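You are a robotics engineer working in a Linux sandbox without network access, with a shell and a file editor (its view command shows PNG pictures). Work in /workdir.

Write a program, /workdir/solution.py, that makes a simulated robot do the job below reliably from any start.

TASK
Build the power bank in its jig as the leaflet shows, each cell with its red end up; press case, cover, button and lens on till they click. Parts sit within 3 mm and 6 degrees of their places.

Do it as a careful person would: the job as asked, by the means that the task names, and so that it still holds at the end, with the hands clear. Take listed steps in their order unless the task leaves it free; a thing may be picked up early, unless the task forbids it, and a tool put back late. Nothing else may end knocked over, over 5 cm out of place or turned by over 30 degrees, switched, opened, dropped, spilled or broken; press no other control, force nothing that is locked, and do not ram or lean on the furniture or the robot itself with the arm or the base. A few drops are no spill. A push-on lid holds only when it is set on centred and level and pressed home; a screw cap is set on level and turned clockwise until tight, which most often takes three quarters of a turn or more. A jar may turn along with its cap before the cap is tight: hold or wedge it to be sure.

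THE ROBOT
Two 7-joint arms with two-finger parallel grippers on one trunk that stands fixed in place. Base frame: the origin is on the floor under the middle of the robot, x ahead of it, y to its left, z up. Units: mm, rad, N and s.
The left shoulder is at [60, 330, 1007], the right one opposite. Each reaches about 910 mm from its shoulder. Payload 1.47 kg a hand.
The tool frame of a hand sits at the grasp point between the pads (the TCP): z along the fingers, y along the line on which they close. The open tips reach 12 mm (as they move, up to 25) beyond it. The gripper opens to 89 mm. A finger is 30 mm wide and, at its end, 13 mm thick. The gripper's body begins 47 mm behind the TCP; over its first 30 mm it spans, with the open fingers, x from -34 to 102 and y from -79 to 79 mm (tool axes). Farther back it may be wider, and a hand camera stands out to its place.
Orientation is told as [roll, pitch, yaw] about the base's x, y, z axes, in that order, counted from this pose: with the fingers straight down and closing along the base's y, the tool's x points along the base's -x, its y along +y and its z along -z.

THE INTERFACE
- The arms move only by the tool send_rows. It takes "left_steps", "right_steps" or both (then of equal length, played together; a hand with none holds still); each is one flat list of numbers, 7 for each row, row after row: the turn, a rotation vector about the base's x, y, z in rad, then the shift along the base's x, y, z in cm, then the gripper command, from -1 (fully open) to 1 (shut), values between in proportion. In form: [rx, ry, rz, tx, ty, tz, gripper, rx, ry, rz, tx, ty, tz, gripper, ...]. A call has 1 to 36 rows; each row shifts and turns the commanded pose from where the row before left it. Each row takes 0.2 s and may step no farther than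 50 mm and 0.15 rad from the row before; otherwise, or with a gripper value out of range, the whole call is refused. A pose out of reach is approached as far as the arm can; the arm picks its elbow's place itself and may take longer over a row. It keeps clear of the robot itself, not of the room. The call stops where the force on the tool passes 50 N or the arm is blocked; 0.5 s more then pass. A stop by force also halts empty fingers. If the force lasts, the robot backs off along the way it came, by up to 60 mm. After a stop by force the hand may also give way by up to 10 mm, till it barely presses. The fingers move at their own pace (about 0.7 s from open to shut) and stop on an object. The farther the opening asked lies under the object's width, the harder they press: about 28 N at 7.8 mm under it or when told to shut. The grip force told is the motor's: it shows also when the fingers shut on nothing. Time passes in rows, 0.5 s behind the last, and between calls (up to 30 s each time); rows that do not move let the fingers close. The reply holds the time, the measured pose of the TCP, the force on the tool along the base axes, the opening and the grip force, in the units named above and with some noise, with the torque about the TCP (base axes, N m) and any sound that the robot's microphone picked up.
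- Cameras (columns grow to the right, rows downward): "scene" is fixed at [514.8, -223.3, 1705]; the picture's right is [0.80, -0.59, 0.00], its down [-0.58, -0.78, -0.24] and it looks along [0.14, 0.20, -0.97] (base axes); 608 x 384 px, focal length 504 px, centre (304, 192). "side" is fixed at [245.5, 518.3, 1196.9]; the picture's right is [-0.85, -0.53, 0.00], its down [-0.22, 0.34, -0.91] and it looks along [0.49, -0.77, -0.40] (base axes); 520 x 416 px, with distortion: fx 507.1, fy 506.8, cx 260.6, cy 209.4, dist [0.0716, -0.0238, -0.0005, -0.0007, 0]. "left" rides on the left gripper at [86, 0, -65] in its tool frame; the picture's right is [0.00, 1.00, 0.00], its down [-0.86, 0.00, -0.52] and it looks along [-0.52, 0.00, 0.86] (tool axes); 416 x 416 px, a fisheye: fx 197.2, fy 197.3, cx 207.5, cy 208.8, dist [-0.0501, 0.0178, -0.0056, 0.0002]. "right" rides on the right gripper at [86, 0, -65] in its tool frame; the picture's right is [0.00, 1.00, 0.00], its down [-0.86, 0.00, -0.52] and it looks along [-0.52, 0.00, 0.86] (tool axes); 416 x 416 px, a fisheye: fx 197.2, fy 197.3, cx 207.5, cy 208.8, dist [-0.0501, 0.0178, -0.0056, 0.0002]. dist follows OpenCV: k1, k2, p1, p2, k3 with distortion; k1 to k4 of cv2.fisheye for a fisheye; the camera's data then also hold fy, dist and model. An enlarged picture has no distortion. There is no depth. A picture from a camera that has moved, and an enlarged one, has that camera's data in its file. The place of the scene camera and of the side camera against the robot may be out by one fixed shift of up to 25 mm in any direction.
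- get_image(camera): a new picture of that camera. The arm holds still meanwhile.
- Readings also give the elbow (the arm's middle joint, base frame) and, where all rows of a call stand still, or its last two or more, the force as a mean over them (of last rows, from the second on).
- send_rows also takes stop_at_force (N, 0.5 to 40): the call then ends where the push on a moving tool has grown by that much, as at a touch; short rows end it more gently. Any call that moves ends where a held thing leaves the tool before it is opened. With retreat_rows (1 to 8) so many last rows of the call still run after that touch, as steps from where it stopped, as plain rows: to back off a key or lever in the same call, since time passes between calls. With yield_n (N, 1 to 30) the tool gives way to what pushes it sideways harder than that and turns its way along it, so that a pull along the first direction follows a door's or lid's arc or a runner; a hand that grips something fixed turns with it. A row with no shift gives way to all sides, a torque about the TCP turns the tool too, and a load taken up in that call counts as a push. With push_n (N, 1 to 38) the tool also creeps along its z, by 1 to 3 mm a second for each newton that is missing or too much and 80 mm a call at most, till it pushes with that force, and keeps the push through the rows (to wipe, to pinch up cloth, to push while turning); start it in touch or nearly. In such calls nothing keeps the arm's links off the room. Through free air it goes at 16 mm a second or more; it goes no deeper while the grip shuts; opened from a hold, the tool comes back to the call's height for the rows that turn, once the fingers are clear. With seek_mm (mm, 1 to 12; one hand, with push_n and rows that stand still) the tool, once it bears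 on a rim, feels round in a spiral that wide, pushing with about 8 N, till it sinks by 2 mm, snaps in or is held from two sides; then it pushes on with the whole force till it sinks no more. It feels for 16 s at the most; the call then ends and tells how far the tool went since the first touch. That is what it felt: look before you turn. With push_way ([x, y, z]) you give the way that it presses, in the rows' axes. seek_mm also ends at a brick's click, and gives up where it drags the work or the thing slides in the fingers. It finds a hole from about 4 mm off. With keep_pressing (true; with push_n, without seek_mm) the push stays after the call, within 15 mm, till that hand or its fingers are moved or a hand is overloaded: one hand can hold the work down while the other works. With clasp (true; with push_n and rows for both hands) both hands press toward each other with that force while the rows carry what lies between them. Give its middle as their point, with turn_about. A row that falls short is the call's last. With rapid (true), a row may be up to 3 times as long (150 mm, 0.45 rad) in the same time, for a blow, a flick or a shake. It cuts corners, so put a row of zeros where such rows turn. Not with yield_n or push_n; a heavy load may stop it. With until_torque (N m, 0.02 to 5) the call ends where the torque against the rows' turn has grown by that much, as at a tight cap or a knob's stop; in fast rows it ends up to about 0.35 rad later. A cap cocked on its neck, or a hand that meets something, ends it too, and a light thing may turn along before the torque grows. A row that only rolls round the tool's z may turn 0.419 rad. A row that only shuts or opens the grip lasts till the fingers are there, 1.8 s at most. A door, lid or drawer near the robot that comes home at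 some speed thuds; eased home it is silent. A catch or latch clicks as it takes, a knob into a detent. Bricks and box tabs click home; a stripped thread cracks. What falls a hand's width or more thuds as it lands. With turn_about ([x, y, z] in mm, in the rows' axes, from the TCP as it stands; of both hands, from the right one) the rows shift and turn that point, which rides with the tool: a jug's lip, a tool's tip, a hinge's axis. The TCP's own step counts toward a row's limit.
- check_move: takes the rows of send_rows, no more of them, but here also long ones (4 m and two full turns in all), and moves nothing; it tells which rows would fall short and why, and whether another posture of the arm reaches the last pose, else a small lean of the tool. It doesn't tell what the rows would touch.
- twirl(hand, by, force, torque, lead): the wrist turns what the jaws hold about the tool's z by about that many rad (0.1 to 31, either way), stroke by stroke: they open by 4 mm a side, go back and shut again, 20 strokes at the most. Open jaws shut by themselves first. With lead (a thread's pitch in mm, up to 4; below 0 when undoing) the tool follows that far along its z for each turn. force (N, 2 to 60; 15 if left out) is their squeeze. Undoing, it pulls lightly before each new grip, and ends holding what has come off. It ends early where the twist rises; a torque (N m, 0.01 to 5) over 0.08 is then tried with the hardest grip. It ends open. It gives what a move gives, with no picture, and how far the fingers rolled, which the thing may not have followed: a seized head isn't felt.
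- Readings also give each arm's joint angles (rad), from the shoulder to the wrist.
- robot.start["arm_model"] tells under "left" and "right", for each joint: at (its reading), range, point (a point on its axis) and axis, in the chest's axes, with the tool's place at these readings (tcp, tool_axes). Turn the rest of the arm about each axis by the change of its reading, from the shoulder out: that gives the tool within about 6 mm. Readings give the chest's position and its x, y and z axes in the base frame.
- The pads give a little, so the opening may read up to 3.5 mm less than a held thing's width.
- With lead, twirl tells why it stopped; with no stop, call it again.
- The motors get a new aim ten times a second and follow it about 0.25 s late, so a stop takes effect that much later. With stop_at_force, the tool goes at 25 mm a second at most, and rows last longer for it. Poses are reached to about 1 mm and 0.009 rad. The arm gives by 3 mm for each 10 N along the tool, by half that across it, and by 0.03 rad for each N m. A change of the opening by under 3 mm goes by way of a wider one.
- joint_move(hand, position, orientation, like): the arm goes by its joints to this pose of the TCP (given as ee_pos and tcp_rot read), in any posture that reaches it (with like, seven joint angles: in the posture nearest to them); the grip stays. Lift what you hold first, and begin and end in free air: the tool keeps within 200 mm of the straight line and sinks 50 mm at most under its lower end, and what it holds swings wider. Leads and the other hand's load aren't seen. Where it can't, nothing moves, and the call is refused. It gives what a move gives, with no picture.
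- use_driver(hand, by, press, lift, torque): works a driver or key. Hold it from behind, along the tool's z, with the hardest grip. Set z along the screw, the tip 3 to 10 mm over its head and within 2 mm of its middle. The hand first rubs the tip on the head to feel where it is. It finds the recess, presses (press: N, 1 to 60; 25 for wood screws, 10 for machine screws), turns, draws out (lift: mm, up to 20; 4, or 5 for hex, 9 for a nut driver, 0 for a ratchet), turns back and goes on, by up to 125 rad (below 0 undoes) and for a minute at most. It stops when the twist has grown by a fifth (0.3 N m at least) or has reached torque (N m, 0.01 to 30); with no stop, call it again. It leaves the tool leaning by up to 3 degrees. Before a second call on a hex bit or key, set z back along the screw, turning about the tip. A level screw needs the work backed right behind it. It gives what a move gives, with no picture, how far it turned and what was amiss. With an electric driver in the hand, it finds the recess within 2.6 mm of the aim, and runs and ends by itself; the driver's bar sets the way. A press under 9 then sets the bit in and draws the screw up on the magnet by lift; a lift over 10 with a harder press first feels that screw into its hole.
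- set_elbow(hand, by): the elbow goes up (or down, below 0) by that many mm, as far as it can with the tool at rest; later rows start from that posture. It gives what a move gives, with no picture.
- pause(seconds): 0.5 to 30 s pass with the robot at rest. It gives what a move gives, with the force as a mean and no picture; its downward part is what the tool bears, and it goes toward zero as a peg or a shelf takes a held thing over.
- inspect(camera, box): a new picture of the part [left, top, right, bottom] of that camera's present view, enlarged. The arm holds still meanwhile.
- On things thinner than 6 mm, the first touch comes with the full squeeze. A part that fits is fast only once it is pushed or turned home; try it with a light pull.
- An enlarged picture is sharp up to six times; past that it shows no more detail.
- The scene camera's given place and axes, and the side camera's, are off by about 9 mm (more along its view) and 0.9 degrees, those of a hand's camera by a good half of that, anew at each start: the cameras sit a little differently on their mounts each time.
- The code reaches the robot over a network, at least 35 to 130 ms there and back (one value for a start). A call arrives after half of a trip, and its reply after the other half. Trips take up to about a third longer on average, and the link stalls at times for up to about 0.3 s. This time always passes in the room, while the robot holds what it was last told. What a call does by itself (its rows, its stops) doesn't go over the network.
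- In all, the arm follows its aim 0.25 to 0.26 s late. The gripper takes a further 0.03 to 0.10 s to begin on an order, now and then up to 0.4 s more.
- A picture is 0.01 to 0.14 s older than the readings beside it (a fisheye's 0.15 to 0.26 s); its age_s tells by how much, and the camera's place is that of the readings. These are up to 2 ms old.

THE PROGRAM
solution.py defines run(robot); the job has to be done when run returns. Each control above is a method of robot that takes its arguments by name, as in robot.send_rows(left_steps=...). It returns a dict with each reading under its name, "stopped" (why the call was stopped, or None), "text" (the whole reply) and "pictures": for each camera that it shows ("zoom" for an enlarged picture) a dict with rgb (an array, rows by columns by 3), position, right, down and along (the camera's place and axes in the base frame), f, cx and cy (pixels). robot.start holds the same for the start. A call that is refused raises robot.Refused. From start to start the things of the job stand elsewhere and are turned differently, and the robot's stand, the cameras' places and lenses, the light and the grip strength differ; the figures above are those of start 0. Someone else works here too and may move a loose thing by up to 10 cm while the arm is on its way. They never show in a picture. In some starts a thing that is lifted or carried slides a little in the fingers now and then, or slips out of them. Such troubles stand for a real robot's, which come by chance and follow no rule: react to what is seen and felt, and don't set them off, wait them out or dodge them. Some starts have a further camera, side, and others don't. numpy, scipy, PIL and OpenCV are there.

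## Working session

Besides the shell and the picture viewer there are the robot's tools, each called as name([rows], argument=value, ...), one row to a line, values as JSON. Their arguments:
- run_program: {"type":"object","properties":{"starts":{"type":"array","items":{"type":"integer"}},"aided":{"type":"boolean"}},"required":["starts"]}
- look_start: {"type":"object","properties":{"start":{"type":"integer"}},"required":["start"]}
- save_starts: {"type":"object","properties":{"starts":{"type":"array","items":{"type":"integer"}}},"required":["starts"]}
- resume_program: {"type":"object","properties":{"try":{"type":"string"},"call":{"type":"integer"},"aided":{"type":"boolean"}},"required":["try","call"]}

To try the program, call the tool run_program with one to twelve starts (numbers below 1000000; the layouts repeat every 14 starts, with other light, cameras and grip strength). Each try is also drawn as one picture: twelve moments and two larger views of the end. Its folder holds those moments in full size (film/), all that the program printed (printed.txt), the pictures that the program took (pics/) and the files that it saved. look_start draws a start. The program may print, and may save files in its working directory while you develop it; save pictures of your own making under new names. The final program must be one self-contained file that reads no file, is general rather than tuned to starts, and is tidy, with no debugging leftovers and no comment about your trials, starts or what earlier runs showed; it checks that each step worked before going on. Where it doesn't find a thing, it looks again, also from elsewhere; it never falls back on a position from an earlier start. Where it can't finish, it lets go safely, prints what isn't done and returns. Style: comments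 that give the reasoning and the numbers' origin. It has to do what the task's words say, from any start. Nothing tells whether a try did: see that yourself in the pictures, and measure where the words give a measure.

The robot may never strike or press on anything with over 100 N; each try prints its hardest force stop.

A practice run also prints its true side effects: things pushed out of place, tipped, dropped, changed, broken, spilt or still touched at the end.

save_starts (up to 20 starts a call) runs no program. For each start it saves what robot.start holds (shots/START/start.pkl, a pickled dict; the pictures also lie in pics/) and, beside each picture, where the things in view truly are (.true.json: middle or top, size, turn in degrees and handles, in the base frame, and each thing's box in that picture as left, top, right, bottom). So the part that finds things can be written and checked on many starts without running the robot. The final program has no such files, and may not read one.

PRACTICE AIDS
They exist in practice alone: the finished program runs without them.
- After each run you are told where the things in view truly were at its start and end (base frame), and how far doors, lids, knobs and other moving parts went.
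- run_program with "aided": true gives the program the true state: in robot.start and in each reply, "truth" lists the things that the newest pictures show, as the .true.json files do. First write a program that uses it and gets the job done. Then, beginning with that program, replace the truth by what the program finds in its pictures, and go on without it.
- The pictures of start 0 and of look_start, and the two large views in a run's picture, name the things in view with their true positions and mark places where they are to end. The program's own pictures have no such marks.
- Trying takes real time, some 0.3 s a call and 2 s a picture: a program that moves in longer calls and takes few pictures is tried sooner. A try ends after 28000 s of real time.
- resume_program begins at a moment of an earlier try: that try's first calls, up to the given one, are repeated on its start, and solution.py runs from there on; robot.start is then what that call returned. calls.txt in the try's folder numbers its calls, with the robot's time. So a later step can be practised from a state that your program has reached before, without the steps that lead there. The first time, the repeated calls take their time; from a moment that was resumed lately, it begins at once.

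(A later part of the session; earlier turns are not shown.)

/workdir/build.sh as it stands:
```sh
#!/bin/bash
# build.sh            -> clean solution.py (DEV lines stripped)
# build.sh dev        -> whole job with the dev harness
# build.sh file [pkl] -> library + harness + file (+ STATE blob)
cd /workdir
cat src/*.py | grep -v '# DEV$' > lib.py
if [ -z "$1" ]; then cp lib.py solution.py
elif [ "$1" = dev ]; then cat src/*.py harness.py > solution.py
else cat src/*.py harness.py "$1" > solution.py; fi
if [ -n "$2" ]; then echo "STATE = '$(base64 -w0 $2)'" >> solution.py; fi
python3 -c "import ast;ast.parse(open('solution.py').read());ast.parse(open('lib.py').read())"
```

```bash
cd /workdir && cat src/60_job.py; cat d17.py; cat harness.py
```

```text
# ----------------------------------------------------------------------------------------- job

class Builder(Handler):
    """Takes the leaflet's steps in their order."""

    holes = ()  # the cells' places, once the spacer is in

    def install(self, seat):
        """Puts a part in its place, and gives its pose as seen there afterwards."""
        thing = min(self.all(seat.shape), key=lambda thing: norm(thing.place - self.right.shoulder))
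        self.sounds.append(seat.shape.name)  # what was heard before was another part's
        mark(self, seat)  # DEV
        missed = stranded = False
        for _ in range(14):
            try:
                if stranded:
                    self.recover()
                    stranded = False
                seen_at = thing.pose
                # The cells were measured for the calibration.
                views = self.locate(thing) if thing.shape is not CELL or thing.astray or missed else []
                if thing.astray and thing.shape is CELL and thing.place[2] > self.mat + 75 and self.in_spacer(thing):
                    return self.done(thing)
                # If a part that a close look missed is seen in the same place again, it was the look that failed.
                there = seat.holds(thing) or self.bring(thing, seat, views, not missed or gap(seen_at, thing.pose) > 2)
                if there and self.pressed_home(thing, seat):
                    return self.done(thing)
            except Miss as miss:
                print(f'{miss}; trying again')
                missed = stranded = True
        raise Failure(f'the {seat.shape.name} could not be put in')

    def done(self, thing):
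        self.things.remove(thing)
        self.built.append(thing)
        return level(*thing.place, yaw_of(thing.pose))

    def in_spacer(self, cell):
        """Whether the cell stands in any of the spacer's holes; they are all alike."""
        return any(gap(cell.pose, hole) < 3 for hole in self.holes)

    def bring(self, thing, seat, views, recheck):
        """Takes the part to its seat and tells whether it sits there. If it doesn't lie right for that,
        it is only laid better."""
        goal = seat
        if thing.shape in RIGHTING:
            goal = Rest(self.rests(thing, RIGHTING[thing.shape]), self.mat)
        hold = self.plan(thing, goal)
        askew = thing.plate and norm(thing.place - thing.first) < 25 and tilt_of(thing.pose) > 3
        if askew and (not hold or hold.grip.depth < 2) and thing.pushes < 2 and self.flatten(thing):
            return False
        if not hold or hold.tight or len(thing.bad_grips) > 2:  # any hold will do to take it to a free place first
            stage = Rest([T for T in self.rests(thing) if self.plan(thing, goal, T)], self.mat)
            if detour := self.plan(thing, stage):
                hold, goal = detour, stage
        if not hold:
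            raise Failure(f'no hand gets at the {thing.kind.name}')
        print('  plan', type(goal).__name__, hold.arm.side, 'cost', hold.grip.cost, 'w', hold.grip.width, 'depth', hold.grip.depth, 'pitch', hold.grip.pitch, 'at', hold.grip.at, 'tilt %.0f' % tilt_of(hold.start @ hold.grip.pose), show(hold.start), '->', show(hold.goal))  # DEV
        self.pick(hold, views, recheck)
        if goal is not seat:
            self.lay_down(hold, hold.goal)
            return False
        if not self.set_down(hold, seat):
            raise Miss(f'the {thing.kind.name} would not go into its place')
        self.let_go()
        return self.sits(thing, seat)

    def put_back(self, hold):
        """Sets a part down where it came from or, if it had fallen there, at a free place."""
        arm, thing = hold.arm, hold.thing
        hold.goal = hold.start
        if thing.shape is CELL and self.set_down(hold, Seat(CELL, hold.start, 14)):  # into its holder
            return self.let_go()
        free = [T for T in (self.rests(thing) if thing.astray else ()) if arm.reaches(hold.tool_for(T)) and self.clearance(
            hold.tool_for(T), hold.grip, [other for other in self.things + self.built if other is not thing]) > 1]
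        return self.lay_down(hold, min(free, key=lambda T: abs(wrap(yaw_of(T) - yaw_of(hold.start))), default=hold.start))

    def recover(self):
        """Empties the hand and takes it up."""
        arm, hold = self.active, self.holding
        try:
            if hold and hold.firm():
                self.put_back(hold)
        except Miss:
            if hold.firm():  # then it goes straight down on whatever is there
                arm.move(shift(z=self.mat - arm.aim[2, 3]) @ arm.aim, pace=4, force=3.5)
        if self.holding:
            self.holding, hold.thing.astray, hold.thing.lost_at = None, True, (arm.tool @ hold.pose)[:3, 3]
        arm.set_opening(min(WIDE_OPEN, max(arm.grip, arm.opening + 5)))
        arm.move(self.over(arm, arm.aim), pace=15)

    def pressed_home(self, thing, seat):
        """Whether a part with catches has clicked; it is pressed if need be."""
        if thing.shape not in PRESSES or self.clicked():
            return True
        self.press(thing, (7, 13, 22))
        return self.sits(thing, seat) and self.clicked()

    def sits(self, thing, seat):
        """Looks whether the part is in its place."""
        arm, shape, left_at = self.active, thing.shape, thing.pose
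        thing.pose = goal = min(seat.poses, key=lambda T: abs(wrap(yaw_of(T) - yaw_of(left_at))))
        close = shape is CELL and gap(arm.tool, goal) < 60  # from over a cell's place the camera sees it well
        view = self.picture(arm, thing.points(14)) if close else self.go_and_see(arm, thing.points(12), 150)
        found = self.measure(thing, [view], reach=4 if shape.round else 0)
        off = six_of(inverse(goal) @ thing.pose); print('  check', found, off[:3], np.degrees(off[3:]), 'z over mat %.1f' % (thing.place[2] - self.mat))  # DEV
        if not (found and seat.holds(thing)):
            thing.pose = goal
            return False
        # At its known height the picture tells its place more exactly.
        rest = level(*thing.place[:2], goal[2, 3], yaw_of(thing.pose))
        thing.pose = fit([view], shape, rest, (3, 3, 0.2, 0.3, 0.3, 0.1 if shape.round else 4))[0]
        print('   at', show(thing.pose), (thing.pose - goal)[:3, 3])  # DEV
        return True

    def fill(self, spacer):
        """Stands the cells in the spacer. Gives the middle and direction of their red ends."""
        self.holes = [spacer @ shift(*at, 43.2) for at in CELL_PLACES]
        while free := [hole for hole in self.holes if all(gap(hole, thing.pose) > 5 for thing in self.built)]:
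            self.install(Seat(CELL, free[0], 22, self.mat + 79))
        views = self.all_round(self.active, np.vstack([around(T[:3, 3], 16) for T in self.holes]), 150)
        cells = [min(self.built, key=lambda thing: gap(hole, thing.pose)) for hole in self.holes]
        for cell, hole in zip(cells, self.holes):
            if not self.measure(cell, views, reach=4) or gap(cell.pose, hole) > 3.5:
                raise Failure('a cell does not stand in its place')
        tops = np.array([cell.place for cell in cells])
        along = np.array(CELL_PLACES)[:, 0] @ tops
        return level(*tops.mean(0), np.degrees(np.arctan2(along[1], along[0])))

    def upright(self, T, height):
        """The level pose at that height over the mat. The leaflet is drawn from the robot's side, with the
        ports to the left: a part's x points to the right."""
        return level(*T[:2, 3], self.mat + height, wrap(yaw_of(T) + 90, 180) - 90)

    def steps(self):
        """Each part is set by the one under it, as seen in its place. The heights come from the parts' sizes."""
        jig, rim = self.all(JIG)[0], self.mat + 19.6  # of the tray, which lies in the jig already
        self.locate(jig)
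        self.install(Seat(BLUE, self.upright(jig.pose, 13.2), 8.2, rim))
        grey = self.upright(self.install(Seat(GREY, self.upright(jig.pose, 35.4), 6.4, rim)), 35.4)
        pins = self.upright(self.install(Seat(BLACK, self.upright(self.fill(grey), 79.4), 10.2)), 79.4)
        for shape, height in ((RED, 1.8), (YELLOW, 3.6), (BOARD, 5.4)):
            self.install(Seat(shape, pins @ shift(z=height), 10.8 - height, pins[2, 3]))
        case = self.install(Seat(CASE, pins @ shift(z=14.8), 59.5))  # the black spacer is its tightest fit
        cover = self.upright(self.install(Seat(COVER, self.upright(case, 96.6), 4)), 96.6)
        for shape, at in ((BUTTON, BUTTON_PLACE), (LENS, LENS_PLACE)):  # each has a 3 mm stem under its head
            top = level(*carry(cover, (*at, LIES[shape] - 3)))
            self.install(Seat(shape, top, 3, cover[2, 3] - 1.6, [thing for thing in self.built if thing.kind is BUTTON]))
        if 'pop' in self.sounds:  # there is no telling whose catch that was
            for thing in self.built[-3:]:
                self.press(thing, (20,))

    def withdraw(self):
        """Sets down what the hand holds, and takes it clear of the work."""
        if self.active:
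            self.recover()
            self.park(self.active)


def run(robot):
    robot = Spy(robot)  # DEV
    builder = Builder(robot)
    try:
        builder.first_look()
        builder.steps()
        print('The power bank is built.')
    except (Failure, robot.Refused) as trouble:
        traceback.print_exc()  # DEV
        done = [thing.shape for thing in builder.built]
        left = [shape.name for shape in GRIPS if shape in LIES and done.count(shape) < (8 if shape is CELL else 1)]
        print(f'Stopped: {trouble}. Not done: {", ".join(left)}.')
    try:
        builder.withdraw()
    except (Failure, robot.Refused) as trouble:
        print(f'The hand could not be taken clear: {trouble}.')
def stand(self, th, seat):
    kind = th.kind
    for k in range(3):
        views = self.locate(th)
        if kind in (GREY, BUTTON, LENS) or kind is BLACK and self.mode % 2:
            goal = Rest([shift(z=0) @ T for T in self.rests(th, [turn('y', 90), turn('y', -90)])], self.mat)
            if kind.round: goal.poses += [shift(z=6) @ T for T in goal.poses]
        else:
            poses = []
            centre = seat.pose[:3, 3]
            for a in (68, -68):
                att = turn('y', a); box = carry(att, kind.box)
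                for yaw in (0, 180):
                    A = turn('z', yaw) @ att; box = carry(A, kind.box); top = box[box[:, 2].argmax()]; foot = box[box[:, 2].argmin()]
                    if top[0] > foot[0]:
                        poses.append(shift(centre[0] - 28 - 4 * (kind is COVER) - box[:, 0].max(), centre[1], self.mat - foot[2]) @ A)
            goal = Rest(poses, self.mat)
        if kind.round or not goal.poses: pass
        built = self.built; self.built = []
        things = self.things; self.things = [t for t in things if t.kind not in (JIG, BRACKETS)]
        hold = self.plan(th, goal); last = bool(hold)
        if not hold:
            self.built, self.things = built, things
            stage = self.rests(th); self.built = []; self.things = [t for t in things if t.kind not in (JIG, BRACKETS)]
            goal = Rest([T for T in stage if self.plan(th, goal, T)], self.mat)
            self.built, self.things = built, things
            hold = self.plan(th, goal)
        self.built, self.things = built, things
        if not hold: print('FLIP no hold', kind.name, len(goal.poses)); return
        print('  FLIP plan', last, hold.arm.side, 'w', hold.grip.width, 'depth', hold.grip.depth, 'pitch', hold.grip.pitch, 'at', hold.grip.at, 'tilt %.0f %.0f' % (tilt_of(hold.start @ hold.grip.pose), tilt_of(hold.goal @ hold.grip.pose)), show(hold.start), '->', show(hold.goal))
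        self.pick(hold, views, False)
        self.lay_down(hold, hold.goal)
        if last: return
_install = Builder.install
def _inst(self, seat):
    plans = [(1, 10, 12, 16), (10, 11, 15, 17), (1, 10, 13, 17), (10, 12, 15, 16)]
    if not hasattr(self, 'flips'):
        self.mode = int(self.things[0].place[0] * 1000) % 4; self.flips = plans[self.mode]; print('flips', self.flips)
    if len(self.built) in self.flips:
        TAG[0] = 'flip'
        try: stand(self, self.all(seat.shape)[0], seat)
        except Miss as m: print('FLIP miss', m); self.recover()
    return _install(self, seat)
Builder.install = _inst

# ======================= DEV HARNESS =======================
import pickle, time, os, traceback
np.set_printoptions(precision=2, suppress=True, linewidth=170)
LOG = []
import builtins
def print(*a, **k):
    if 'file' in k: return builtins.print(*a, **k)
    with open('log.txt', 'a') as f: builtins.print(*a, file=f)
    if str(a[0]).startswith(('The ', 'Stopped', 'the ', 'a ', 'some')): builtins.print(*a)
def show(T):
    e = Rotation.from_matrix((T @ turn('y', 0.01))[:3, :3]).as_euler('xyz', degrees=True); return '%.2f %.2f %.2f|r%.1f p%.1f y%.1f' % (*T[:3, 3], *e)
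TAG = ['']
NCALL = [0]
_picture = Bench.picture
def _pic(self, arm, points):
    v = _picture(self, arm, points)
    v.id = len(LOG)
    LOG.append(dict(id=v.id, tag=TAG[0], side=arm.side, rgb=v.rgb.astype(np.uint8), camera=v.camera, f=v.f, centre=v.centre, tool=v.tool,
                    opening=arm.opening, gains=v.gains, time=arm.reply['time'], call=NCALL[0], blocks=v.blocks))
    with open('views_%03d.pkl' % (v.id // 50), 'ab') as f: pickle.dump(LOG[-1], f)
    LOG[-1] = None
    return v
Bench.picture = _pic
class Spy:
    def __init__(s, r): s.r = r; s.start = r.start; s.Refused = r.Refused
    def __getattr__(s, k):
        f = getattr(s.r, k)
        def g(**kw):
            NCALL[0] += 1
            r = f(**kw)
            n = ' / '.join(l for l in note(r).split(' / ') if 'as much as was asked' not in l)
            if k != 'inspect' and n.strip(): print('   [call %d t=%s %s]' % (NCALL[0], r.get('time'), k), n[:300], {kk: r[kk] for kk in r if not kk.startswith(('left', 'right', 'chest', 'time', 'text', 'stopped', 'pictures', 'truth'))})
            return r
        return g
_move = Arm.move
def note(r): return ' / '.join(l for l in r['text'].split('\n') if not l.startswith(('left_', 'right_', 'chest', 'time')) and 'joints allow' not in l)
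def _mv(self, *t, **kw):
    try: return _move(self, *t, **kw)
    finally:
        e = self.tool[:3, 3] - t[-1][:3, 3]
        with open('moves.txt', 'a') as f:
            print(NCALL[0], self.reply['time'], self.side, 'to', t[-1][:3, 3], 'err', e, 'rot %.2f' % np.degrees(norm(six_of(inverse(t[-1]) @ self.tool)[3:])), 'w', self.opening, 'F', self.force, 'str %.0f' % self.stretch(t[-1]), 'q', self.reply[self.side + '_joint angles'], kw, (self.reply['stopped'] or '')[:70], file=f)
Arm.move = _mv
def truth(robot, name):
    return [t for t in robot.start.get('truth', []) if t['name'] == name]
import base64, zlib
SHAPES = {k: v for k, v in globals().items() if isinstance(v, Shape)}
SHAPES.update({'BACK_' + k: BACKS[v] for k, v in list(SHAPES.items()) if v in BACKS})
SHAPES.update({'EDGE_' + k: ON_EDGE[v] for k, v in list(SHAPES.items()) if v in ON_EDGE})
class _P(pickle.Pickler):
    def persistent_id(s, o):
        if isinstance(o, Shape): return [k for k, v in SHAPES.items() if v is o][0]
        if isinstance(o, Spy): return 'ROBOT'
        if isinstance(o, type) and o.__name__ in globals() and globals()[o.__name__] is o and o.__module__ == Arm.__module__: return 'C:' + o.__name__
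def save(b, name):
    for a in b.arms: a.reply = {k: v for k, v in a.reply.items() if k not in ('pictures', 'arm_model', 'truth')}
    with open('state_%s.pkl' % name, 'wb') as f: _P(f).dump(b)
    print('### state', name, 'after call', NCALL[0], 't', max(a.reply['time'] for a in b.arms))
def restore(robot, blob):
    import io
    spy = Spy(robot)
    class U(pickle.Unpickler):
        def persistent_load(s, k): return spy if k == 'ROBOT' else globals()[k[2:]] if k.startswith('C:') else SHAPES[k]
    return U(io.BytesIO(base64.b64decode(blob))).load()
_fit = fit
def fit(views, shape, guess, leeway, **kw):
    T, q = _fit(views, shape, guess, leeway, **kw)
    if not (shape is CELL and tuple(leeway[:3]) == (3, 3, 0.2)):
        with open('fits.pkl', 'ab') as f: pickle.dump(dict(views=[v.id for v in views], shape=[k for k, v in SHAPES.items() if v is shape][0], guess=guess, leeway=leeway, kw=kw, T=T, q=q), f)
    return T, q
def mark(b, seat):
    TAG[0] = seat.shape.name; n = len(b.built)
    b.seat = seat
    for a in b.arms: a.reply = {k: v for k, v in a.reply.items() if k not in ('pictures', 'arm_model', 'truth')}
    with open('state_%02d.pkl' % n, 'wb') as f: _P(f).dump(b)
    print('== %d %s  call %d t %.0f view %d' % (n, seat.shape.name, NCALL[0], max(a.reply['time'] for a in b.arms), len(LOG)))
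DROPS = {}
_send = Arm.send
def _snd(self, poses, **options):
    b = BUILDER[0] if BUILDER else None
    n = len(b.built) if b else -1
    if b and b.holding and n in DROPS and len(poses) > 6 and not options and gap(poses[0], poses[-1]) > 40:
        k = max(1, int(DROPS.pop(n) * (len(poses) - 2)))
        shut = float(np.clip(1 - 2 * self.grip / WIDE_OPEN, -1, 1)); wide = float(np.clip(1 - 2 * (b.holding.grip.width + 5) / WIDE_OPEN, -1, 1))
        poses = (poses + [poses[-1]] * 5)[:min(k + 6, 37)]
        rows = []
        for i, (p, q) in enumerate(zip(poses, poses[1:])):
            rows += [*Rotation.from_matrix(q[:3, :3] @ p[:3, :3].T).as_rotvec(), *(q - p)[:3, 3] / 10, wide if k <= i < k + 3 else shut]
        self.read(self.robot.send_rows(**{self.side + '_steps': [float(v) for v in rows]}))
        self.reply['stopped'] = 'INJECTED DROP of %s at row %d, %s' % (b.holding.thing.kind.name, k, poses[k][:3, 3].round())
        return
    _send(self, poses, **options)
Arm.send = _snd
BUILDER = []
_steps = Builder.steps
def _st(self):
    BUILDER.append(self)
    rng = np.random.default_rng(int(abs(self.things[0].place[0]) * 1000))
    plans = globals().get('DROP_P', [{}])
    for n, p in plans[rng.integers(len(plans))].items():
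        if rng.random() < p: DROPS[n] = rng.random()
    print('drops', DROPS)
    _steps(self)
Builder.steps = _st
```

```bash
cd /workdir; cat t43.py; echo ------; cat t44.py; echo ------; cat t46.py; cat st.py; cat lg.sh; cat sv.py
```

```text
from st import *
import time
def draw(vs, kind, T, floor):
    from PIL import Image, ImageDraw
    out = []
    for v, m in zip(vs, colour_maps(vs, kind, floor)):
        for im in (vt.img(v), Image.fromarray((127 + 127 * m).astype(np.uint8)).convert('RGB')):
            d = ImageDraw.Draw(im); c = ON_EDGE[kind].box; p = v.project(carry(T, c))
            for i, j in itertools.combinations(range(8), 2):
                if np.count_nonzero(c[i] - c[j]) == 1: d.line([*p[i], *p[j]], fill=(0, 255, 0))
            out.append(im)
    return out
def test(cases):
    ims = []
    for run, ids, spot, kind in cases:
        V = views(run); vs = [V[i] for i in ids]; t = time.time()
        s, T = find_slab(vs, kind, np.r_[spot, 737.3])
        print(run, ids, kind.name, '%.2f' % s, show(T), 'tilt %.0f' % tilt_of(T), '%.1fs' % (time.time() - t))
        ims += draw(vs, kind, T, 737.3)
    vt.sheet(ims, 6, size=280)
if __name__ == '__main__':
    test([('35.47', (75, 76, 77), (592, -118), BLACK), ('35.47', (92, 93, 94), (595, -70), BLACK), ('35.49', (127, 128, 129), (592, -118), BLACK), ('35.47', (82,83,84), (500, 0), BLACK)])
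------
from t43 import *
test([('35.47', (75, 76, 77), (592, -118), BLACK), ('35.49', (127, 128, 129), (592, -118), BLACK),('35.49', (127, 128, 129), (560, -70), BLACK), ('34.40', (123,124,125), (570, -295), LENS), ('34.40', (126,127,128), (575, -310), LENS)])
------
from st import *
import time
exec(open('d17.py').read())
def fake_locate(self, th): return []
class Done(Exception): pass
def fake_pick(self,*a): raise Done
Builder.locate=fake_locate; Builder.pick=fake_pick
for n,kind in ((1,GREY),(10,BLACK),(10,BLACK),(11,RED),(12,YELLOW),(13,BOARD),(15,COVER),(16,BUTTON),(17,LENS)):
    b=state('35.46',n); b.mode=globals()['m']=globals().get('m',0)+1
    t=time.time()
    try: stand(b,b.all(kind)[0],b.seat)
    except Done: pass
    print(kind.name,'%.1fs'%(time.time()-t))
# plans for slabs
for run,n,kind,T in (('35.47',10,BLACK,shift(597.2,-49.8,780)@pose(axes=Rotation.from_euler('xyz',(143.2,41.5,41.9),degrees=True).as_matrix())),
   ('35.49',10,BLACK,shift(530.3,-43.7,761)@pose(axes=Rotation.from_euler('xyz',(98.3,.5,1.1),degrees=True).as_matrix())),
   ('34.40',17,LENS,shift(575.3,-310.3,746.7)@pose(axes=Rotation.from_euler('xyz',(-96.6,0,20.7),degrees=True).as_matrix())),
   ('35.46',16,BUTTON,shift(575.3,-310.3,743.7)@pose(axes=Rotation.from_euler('xyz',(-96.6,20,20.7),degrees=True).as_matrix())),
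   ('35.46',11,RED,shift(550,-118,777.3)@turn('y',-68)),('35.46',15,COVER,shift(544,-118,783)@turn('y',-68)),('35.46',1,GREY,shift(570,-298,781.3)@turn('y',-90))):
    b=state(run,n); th=b.all(kind)[0]; th.shape,th.pose,th.astray=ON_EDGE[kind],T,True
    if kind is GREY: b.vacant=[th.first[:2]]
    t=time.time(); goal=Rest(b.rests(th,RIGHTING[th.shape]),b.mat); h=b.plan(th,goal)
    print(kind.name,len(goal.poses),'%.1fs'%(time.time()-t),h and (h.arm.side,h.grip.pitch,h.grip.at,h.tight,'tilt %.0f %.0f'%(tilt_of(h.start@h.grip.pose),tilt_of(h.goal@h.grip.pose)),'out',h.grip.way_out(h.start),h.grip.way_out(h.goal),show(h.goal)))
# offline access to the saved states
import sys, io, base64
sys.argv=sys.argv
src=open('/workdir/solution.py').read() if False else ''.join(open(f).read() for f in sorted(__import__('glob').glob('/workdir/src/*.py')))+open('/workdir/harness.py').read()
exec(src)
fit=_fit
print=builtins.print
import vt
def state(run,n):
    class R: start={}; Refused=Exception
    return restore(R(), base64.b64encode(open(vt.rundir(run)+'/state_%02d.pkl'%n,'rb').read()))
def views(run):
    out=[]
    for w in vt.load(run):
        v=View.__new__(View); v.__dict__.update(w.__dict__); out.append(v)
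        v.fingers=[(v.tool,*box) for box in finger_boxes(v.opening)]
        if 'blocks' not in v.__dict__: v.blocks=v.fingers
    return out
def old_state(run,n):
    b=state(run,n); b.__class__=Builder; b.__dict__.setdefault('vacant',[])
    for t in b.things+b.built:
        t.__dict__.setdefault('kind',t.shape); t.__dict__.setdefault('astray',False); t.__dict__.setdefault('bad_grips',[]); t.__dict__.setdefault('first',t.place)
    return b
#!/bin/bash
# lg.sh run start : the log's lines around flips, misses and searches
f=$(ls -d /workdir/runs/$(printf %03d $1)_start$2 | head -1)/log.txt
grep -E 'flips|drops|FLIP|examine|rod |trying|Stopped|plan Rest|flatten|^== (0|1[0-7]) ' $f | cut -c1-${3:-170}
# sv.py run cols ids/tags... : sheet of views -> /tmp/a.png
from vt import *
V=load(sys.argv[1]); sel=[]
for a in sys.argv[3:]:
    if a.lstrip('-').isdigit(): sel.append(V[int(a)])
    elif ':' in a: i,j=a.split(':'); sel+=V[int(i) if i else None:int(j) if j else None]
    else: sel+=[v for v in V if v.tag.startswith(a)]
sheet([img(v) for v in sel],int(sys.argv[2]))
```

```bash
cd /workdir && sed -i 's/find_slab(vs, kind, np.r_\[spot, 737.3\])/find_slab(vs, kind, np.r_[spot, 737.3], lambda p: np.ones(len(p), bool))/' t43.py && python3 t44.py
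```

```text
35.47 (75, 76, 77) black cell spacer 0.27 597.21 -49.84 780.05|r143.2 p41.5 y41.9 tilt 53 8.1s
35.49 (127, 128, 129) black cell spacer 0.07 590.16 -118.33 797.90|r-146.0 p1.0 y-89.7 tilt 34 7.8s
35.49 (127, 128, 129) black cell spacer 0.19 530.27 -43.74 760.96|r98.3 p0.5 y1.1 tilt 82 7.2s
34.40 (123, 124, 125) lens 0.22 574.29 -311.00 747.62|r98.9 p5.4 y-162.5 tilt 81 8.3s
34.40 (126, 127, 128) lens 0.31 574.17 -310.85 746.91|r6.4 p-82.0 y103.6 tilt 82 8.6s
```

```bash
cd /workdir && python3 t46.py 2>&1 | cut -c1-220
```

```text
  FLIP plan True right w 46 depth 10 pitch -20 at [0. 0. 0.] tilt 20 70 590.16 -295.71 759.19|r-0.0 p-0.0 y91.1 -> 590.16 -306.71 781.22|r-0.0 p-90.0 y90.0
grey cell spacer 0.1s
  FLIP plan True left w 46 depth 7 pitch 0 at [0. 0. 0.] tilt 0 68 677.04 54.35 748.37|r-0.0 p-0.2 y99.3 -> 537.13 -117.89 782.37|r0.0 p68.0 y180.0
black cell spacer 0.1s
  FLIP plan True right w 46 depth 7 pitch -20 at [0. 0. 0.] tilt 20 70 677.04 54.35 748.37|r-0.0 p-0.2 y99.3 -> 590.16 -294.71 781.47|r-180.0 p90.0 y-90.0
black cell spacer 0.1s
  FLIP plan True right w 43 depth 4.0 pitch -40 at [-26.   0.   0.] tilt 40 28 660.31 -302.10 748.16|r-0.4 p-0.1 y90.0 -> 546.71 -118.50 777.64|r0.0 p68.0 y180.0
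red contact plate 1.5s
  FLIP plan False left w 86 depth 4.0 pitch 20 at [0. 0. 0.] tilt 19 20 753.34 68.38 747.74|r0.9 p0.2 y83.5 -> 677.04 54.35 738.87|r0.0 p0.0 y90.0
insulating plate 4.4s
  FLIP plan True left w 35 depth 5.2 pitch 15 at [-22.5 -10.    7.5] tilt 24 69 813.61 2.92 751.27|r8.6 p-3.4 y-87.9 -> 546.71 -118.50 777.64|r0.0 p68.0 y180.0
power board 0.1s
  FLIP plan False right w 73.6 depth 2.3 pitch 30 at [ 11.2 -10.3   0. ] tilt 30 30 839.84 -166.53 743.30|r-0.0 p-0.0 y-91.0 -> 731.46 -284.67 743.27|r0.0 p0.0 y-90.0
top cover 2.3s
  FLIP plan True right w 12.8 depth 4.6 pitch -30 at [0. 0. 0.] tilt 30 60 565.47 -21.73 744.75|r-0.0 p0.0 y-0.0 -> 673.04 54.35 743.57|r0.0 p-90.0 y0.0
button 2.1s
  FLIP plan True right w 18 depth 5.4 pitch -30 at [0. 0. 0.] tilt 30 60 594.82 -194.22 745.58|r-0.0 p0.0 y-0.0 -> 673.04 54.35 746.27|r0.0 p-90.0 y0.0
lens 1.7s
black cell spacer 180 0.7s ('right', 45, array([36.2,  0. ,  0. ]), np.False_, 'tilt 38 57', 'out', array([ 0.83, -0.33,  0.45]), array([0.  , 0.64, 0.77]), '565.84 -322.35 758.41|r50.0 p0.0 y0.0')
black cell spacer 240 0.2s ('right', 0, array([0., 0., 0.]), np.False_, 'tilt 8 40', 'out', array([ 0.01, -0.14,  0.99]), array([0.  , 0.64, 0.77]), '574.02 -322.82 758.22|r50.0 p0.0 y0.0')
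lens 720 0.4s ('right', 0, array([0., 0., 0.]), np.False_, 'tilt 7 40', 'out', array([-0.04,  0.11,  0.99]), array([ 0.32, -0.56,  0.77]), '566.88 -289.83 761.55|r-50.0 p0.0 y30.0')
button 720 0.4s ('right', 0, array([0., 0., 0.]), np.False_, 'tilt 21 40', 'out', array([0.28, 0.23, 0.93]), array([ 0.32, -0.56,  0.77]), '588.47 -292.79 759.66|r-50.0 p0.0 y30.0')
red contact plate 340 0.8s None
top cover 720 1.1s None
grey cell spacer 80 0.1s ('right', 0, array([0., 0., 0.]), np.False_, 'tilt 0 40', 'out', array([ 0., -0.,  1.]), array([0.32, 0.56, 0.77]), '578.37 -316.12 778.00|r0.0 p-50.0 y60.0')
```

```bash
cd /workdir && python3 flake.py | grep -v 'unused local'; ./build.sh d17.py
```

```text
unused globals {'run', 'edge_grips'}
unused methods ['misses', 'scores', 'correlate', 'filled', 'spectrum', 'free']
unused attrs set()
unknown attrs set()
long lines []
```

run_program(starts=[57,58,59,60])

```text
start 57: the program ran to its end; ended at 689 s after 235 calls; force stops 0; side effects: none; picture: runs/037_start57/film.png
truly, at the start (base frame, mm): blue contact plate middle [559.0, 64.0, 744.0], turned -87.0 degrees; grey cell spacer middle [583.0, -298.0, 748.0], turned -91.0 degrees; round cell middle [700.0, -51.0, 773.0], turned -91.0 degrees; round cell middle [699.0, -101.0, 773.0], turned -91.0 degrees; round cell middle [698.0, -151.0, 773.0], turned -91.0 degrees; round cell middle [697.0, -201.0, 773.0], turned -91.0 degrees; round cell middle [652.0, -50.0, 773.0], turned -91.0 degrees; round cell middle [651.0, -100.0, 773.0], turned -91.0 degrees; round cell middle [650.0, -150.0, 773.0], turned -91.0 degrees; round cell middle [649.0, -200.0, 773.0], turned -91.0 degrees; black cell spacer middle [671.0, 62.0, 747.0], turned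 -80.0 degrees; red contact plate middle [664.0, -297.0, 745.0], turned -98.0 degrees; insulating plate middle [754.0, 66.0, 745.0], turned -92.0 degrees; power board middle [774.0, -39.0, 742.0], turned -82.0 degrees; orange case middle [750.0, -298.0, 774.0], turned -91.0 degrees; top cover middle [820.0, -183.0, 740.0], turned -81.0 degrees
truly, at the end (base frame, mm): blue contact plate middle [592.0, -118.0, 750.0], turned -90.0 degrees; grey cell spacer middle [586.0, -293.0, 748.0], turned 93.0 degrees; round cell middle [700.0, -51.0, 773.0], turned -91.0 degrees; round cell middle [699.0, -101.0, 773.0], turned -91.0 degrees; round cell middle [698.0, -151.0, 773.0], turned -91.0 degrees; round cell middle [697.0, -201.0, 773.0], turned -91.0 degrees; round cell middle [652.0, -50.0, 773.0], turned -91.0 degrees; round cell middle [651.0, -100.0, 773.0], turned -91.0 degrees; round cell middle [650.0, -150.0, 773.0], turned -91.0 degrees; round cell middle [649.0, -200.0, 773.0], turned -91.0 degrees; black cell spacer middle [671.0, 62.0, 747.0], turned -80.0 degrees; red contact plate middle [664.0, -297.0, 745.0], turned -98.0 degrees; insulating plate middle [754.0, 66.0, 745.0], turned -92.0 degrees; power board middle [774.0, -39.0, 742.0], turned -82.0 degrees; orange case middle [750.0, -298.0, 774.0], turned -91.0 degrees; top cover middle [820.0, -183.0, 740.0], turned -81.0 degrees
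Traceback (most recent call last):
  File "solution.py", line 1827, in run
    builder.steps()
    ~~~~~~~~~~~~~^^
  File "solution.py", line 1941, in _st
    _steps(self)
    ~~~~~~^^^^^^
  File "solution.py", line 1802, in steps
    grey = self.upright(self.install(Seat(GREY, self.upright(jig.pose, 35.4), 6.4, rim)), 35.4)
                        ~~~~~~~~~~~~^^^^^^^^^^^^^^^^^^^^^^^^^^^^^^^^^^^^^^^^^^^^^^^^^^^^
  File "solution.py", line 1985, in _inst
    return _install(self, seat)
  File "solution.py", line 1683, in install
    views = self.locate(thing) if thing.shape is not CELL or thing.astray or missed else []
            ~~~~~~~~~~~^^^^^^^
  File "solution.py", line 1270, in locate
    raise Failure(f'the {thing.kind.name} was not found')
<run_path>.Failure: the grey cell spacer was not found
Stopped: the grey cell spacer was not found. Not done: grey cell spacer, cell, black cell spacer, red contact plate, insulating plate, power board, orange case, top cover, button, lens.

start 58: the program ran to its end; ended at 1554 s after 563 calls; force stops 0; side effects: none; picture: runs/037_start58/film.png
truly, at the start (base frame, mm): blue contact plate middle [560.0, 58.0, 744.0], turned -86.0 degrees; grey cell spacer middle [567.0, -296.0, 748.0], turned -85.0 degrees; round cell middle [714.0, -55.0, 773.0], turned -92.0 degrees; round cell middle [712.0, -105.0, 773.0], turned -92.0 degrees; round cell middle [710.0, -155.0, 773.0], turned -92.0 degrees; round cell middle [708.0, -205.0, 773.0], turned -92.0 degrees; round cell middle [666.0, -53.0, 773.0], turned -92.0 degrees; round cell middle [664.0, -103.0, 773.0], turned -92.0 degrees; round cell middle [662.0, -153.0, 773.0], turned -92.0 degrees; round cell middle [660.0, -203.0, 773.0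], turned -92.0 degrees; black cell spacer middle [667.0, 66.0, 747.0], turned -77.0 degrees; red contact plate middle [688.0, -306.0, 742.0], turned -94.0 degrees; insulating plate middle [745.0, 67.0, 745.0], turned -90.0 degrees; power board middle [809.0, -34.0, 749.0], turned -80.0 degrees; orange case middle [816.0, -297.0, 774.0], turned -83.0 degrees; top cover middle [782.0, -159.0, 740.0], turned -81.0 degrees
truly, at the end (base frame, mm): blue contact plate middle [592.0, -118.0, 750.0], turned -90.0 degrees; grey cell spacer middle [591.0, -118.0, 761.0], turned -90.0 degrees; round cell middle [580.0, -150.0, 783.0], turned -90.0 degrees; round cell middle [580.0, -128.0, 783.0], turned -90.0 degrees; round cell middle [581.0, -107.0, 783.0], turned -90.0 degrees; round cell middle [602.0, -150.0, 783.0], turned -89.0 degrees; round cell middle [580.0, -85.0, 783.0], turned -90.0 degrees; round cell middle [602.0, -128.0, 783.0], turned -91.0 degrees; round cell middle [602.0, -107.0, 783.0], turned -102.0 degrees; round cell middle [602.0, -85.0, 783.0], turned -94.0 degrees; black cell spacer middle [546.0, -118.0, 781.0], turned -1.0 degrees; red contact plate middle [688.0, -306.0, 742.0], turned -94.0 degrees; insulating plate middle [745.0, 67.0, 745.0], turned -90.0 degrees; power board middle [809.0, -34.0, 749.0], turned -80.0 degrees; orange case middle [816.0, -297.0, 774.0], turned -83.0 degrees; top cover middle [782.0, -159.0, 740.0], turned -81.0 degrees
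the fingers did not get the black cell spacer; trying again
the fingers did not get the black cell spacer; trying again
the fingers did not get the black cell spacer; trying again
Traceback (most recent call last):
  File "solution.py", line 1827, in run
    builder.steps()
    ~~~~~~~~~~~~~^^
  File "solution.py", line 1941, in _st
    _steps(self)
    ~~~~~~^^^^^^
  File "solution.py", line 1803, in steps
    pins = self.upright(self.install(Seat(BLACK, self.upright(self.fill(grey), 79.4), 10.2)), 79.4)
                        ~~~~~~~~~~~~^^^^^^^^^^^^^^^^^^^^^^^^^^^^^^^^^^^^^^^^^^^^^^^^^^^^^^^^
  File "solution.py", line 1985, in _inst
    return _install(self, seat)
  File "solution.py", line 1683, in install
    views = self.locate(thing) if thing.shape is not CELL or thing.astray or missed else []
            ~~~~~~~~~~~^^^^^^^
  File "solution.py", line 1270, in locate
    raise Failure(f'the {thing.kind.name} was not found')
<run_path>.Failure: the black cell spacer was not found
Stopped: the black cell spacer was not found. Not done: black cell spacer, red contact plate, insulating plate, power board, orange case, top cover, button, lens.

start 59: the program ran to its end; ended at 716 s after 236 calls; force stops 0; side effects: none; picture: runs/037_start59/film.png
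truly, at the start (base frame, mm): blue contact plate middle [564.0, 64.0, 745.0], turned -84.0 degrees; grey cell spacer middle [575.0, -303.0, 748.0], turned -90.0 degrees; round cell middle [708.0, -30.0, 773.0], turned -82.0 degrees; round cell middle [715.0, -79.0, 773.0], turned -82.0 degrees; round cell middle [722.0, -129.0, 773.0], turned -82.0 degrees; round cell middle [730.0, -178.0, 773.0], turned -82.0 degrees; round cell middle [660.0, -37.0, 773.0], turned -82.0 degrees; round cell middle [668.0, -86.0, 773.0], turned -82.0 degrees; round cell middle [675.0, -136.0, 773.0], turned -82.0 degrees; round cell middle [682.0, -185.0, 773.0], turned -82.0 degrees; black cell spacer middle [640.0, 68.0, 747.0], turned -97.0 degrees; red contact plate middle [660.0, -303.0, 745.0], turned -90.0 degrees; insulating plate middle [756.0, 68.0, 745.0], turned -97.0 degrees; power board middle [834.0, -58.0, 749.0], turned -98.0 degrees; orange case middle [729.0, -296.0, 774.0], turned -97.0 degrees; top cover middle [825.0, -224.0, 740.0], turned -109.0 degrees
truly, at the end (base frame, mm): blue contact plate middle [592.0, -118.0, 750.0], turned -90.0 degrees; grey cell spacer middle [578.0, -298.0, 748.0], turned 92.0 degrees; round cell middle [708.0, -30.0, 773.0], turned -82.0 degrees; round cell middle [715.0, -79.0, 773.0], turned -82.0 degrees; round cell middle [722.0, -129.0, 773.0], turned -82.0 degrees; round cell middle [730.0, -178.0, 773.0], turned -82.0 degrees; round cell middle [660.0, -37.0, 773.0], turned -82.0 degrees; round cell middle [668.0, -86.0, 773.0], turned -82.0 degrees; round cell middle [675.0, -136.0, 773.0], turned -82.0 degrees; round cell middle [682.0, -185.0, 773.0], turned -82.0 degrees; black cell spacer middle [640.0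, 68.0, 747.0], turned -97.0 degrees; red contact plate middle [660.0, -303.0, 745.0], turned -90.0 degrees; insulating plate middle [756.0, 68.0, 745.0], turned -97.0 degrees; power board middle [834.0, -58.0, 749.0], turned -98.0 degrees; orange case middle [729.0, -296.0, 774.0], turned -97.0 degrees; top cover middle [825.0, -224.0, 740.0], turned -109.0 degrees
Traceback (most recent call last):
  File "solution.py", line 1827, in run
    builder.steps()
    ~~~~~~~~~~~~~^^
  File "solution.py", line 1941, in _st
    _steps(self)
    ~~~~~~^^^^^^
  File "solution.py", line 1802, in steps
    grey = self.upright(self.install(Seat(GREY, self.upright(jig.pose, 35.4), 6.4, rim)), 35.4)
                        ~~~~~~~~~~~~^^^^^^^^^^^^^^^^^^^^^^^^^^^^^^^^^^^^^^^^^^^^^^^^^^^^
  File "solution.py", line 1985, in _inst
    return _install(self, seat)
  File "solution.py", line 1683, in install
    views = self.locate(thing) if thing.shape is not CELL or thing.astray or missed else []
            ~~~~~~~~~~~^^^^^^^
  File "solution.py", line 1270, in locate
    raise Failure(f'the {thing.kind.name} was not found')
<run_path>.Failure: the grey cell spacer was not found
Stopped: the grey cell spacer was not found. Not done: grey cell spacer, cell, black cell spacer, red contact plate, insulating plate, power board, orange case, top cover, button, lens.

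start 60: the program ran to its end; ended at 955 s after 433 calls; force stops 0; side effects: pb cell2 on the floor; pb button on the floor; picture: runs/037_start60/film.png
truly, at the start (base frame, mm): blue contact plate middle [563.0, 61.0, 745.0], turned -87.0 degrees; grey cell spacer middle [590.0, -295.0, 748.0], turned -92.0 degrees; round cell middle [710.0, -35.0, 773.0], turned -77.0 degrees; round cell middle [721.0, -84.0, 773.0], turned -77.0 degrees; round cell middle [732.0, -133.0, 773.0], turned -77.0 degrees; round cell middle [743.0, -182.0, 773.0], turned -77.0 degrees; round cell middle [663.0, -46.0, 773.0], turned -77.0 degrees; round cell middle [674.0, -95.0, 773.0], turned -77.0 degrees; round cell middle [685.0, -144.0, 773.0], turned -77.0 degrees; round cell middle [696.0, -192.0, 773.0], turned -77.0 degrees; black cell spacer middle [676.0, 55.0, 747.0], turned -81.0 degrees; red contact plate middle [660.0, -303.0, 745.0], turned -90.0 degrees; insulating plate middle [754.0, 69.0, 745.0], turned -97.0 degrees; power board middle [818.0, 8.0, 746.0], turned -89.0 degrees; orange case middle [731.0, -284.0, 774.0], turned -87.0 degrees; top cover middle [839.0, -167.0, 740.0], turned -91.0 degrees
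truly, at the end (base frame, mm): blue contact plate middle [592.0, -118.0, 750.0], turned -90.0 degrees; grey cell spacer middle [617.0, -76.0, 781.0], turned -69.0 degrees; round cell middle [546.0, -152.0, 758.0], turned -68.0 degrees; round cell middle [545.0, -127.0, 758.0], turned -62.0 degrees; round cell middle [178.0, 202.0, 9.0], turned 121.0 degrees; round cell middle [342.0, -445.0, 9.0], turned -55.0 degrees; round cell middle [621.0, -108.0, 769.0], turned -67.0 degrees; round cell middle [604.0, -91.0, 766.0], turned -68.0 degrees; round cell middle [599.0, -72.0, 767.0], turned -61.0 degrees; round cell middle [637.0, -50.0, 746.0], turned -159.0 degrees; black cell spacer middle [596.0, -120.0, 782.0], turned -66.0 degrees; red contact plate middle [660.0, -303.0, 745.0], turned -90.0 degrees; insulating plate middle [754.0, 69.0, 745.0], turned -97.0 degrees; power board middle [818.0, 8.0, 746.0], turned -89.0 degrees; orange case middle [731.0, -284.0, 774.0], turned -87.0 degrees; top cover middle [839.0, -167.0, 740.0], turned -91.0 degrees
Traceback (most recent call last):
  File "solution.py", line 1827, in run
    builder.steps()
    ~~~~~~~~~~~~~^^
  File "solution.py", line 1941, in _st
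    _steps(self)
    ~~~~~~^^^^^^
  File "solution.py", line 1803, in steps
    pins = self.upright(self.install(Seat(BLACK, self.upright(self.fill(grey), 79.4), 10.2)), 79.4)
                        ~~~~~~~~~~~~^^^^^^^^^^^^^^^^^^^^^^^^^^^^^^^^^^^^^^^^^^^^^^^^^^^^^^^^
  File "solution.py", line 1985, in _inst
    return _install(self, seat)
  File "solution.py", line 1683, in install
    views = self.locate(thing) if thing.shape is not CELL or thing.astray or missed else []
            ~~~~~~~~~~~^^^^^^^
  File "solution.py", line 1270, in locate
    raise Failure(f'the {thing.kind.name} was not found')
<run_path>.Failure: the black cell spacer was not found
Stopped: the black cell spacer was not found. Not done: black cell spacer, red contact plate, insulating plate, power board, orange case, top cover, button, lens.
```

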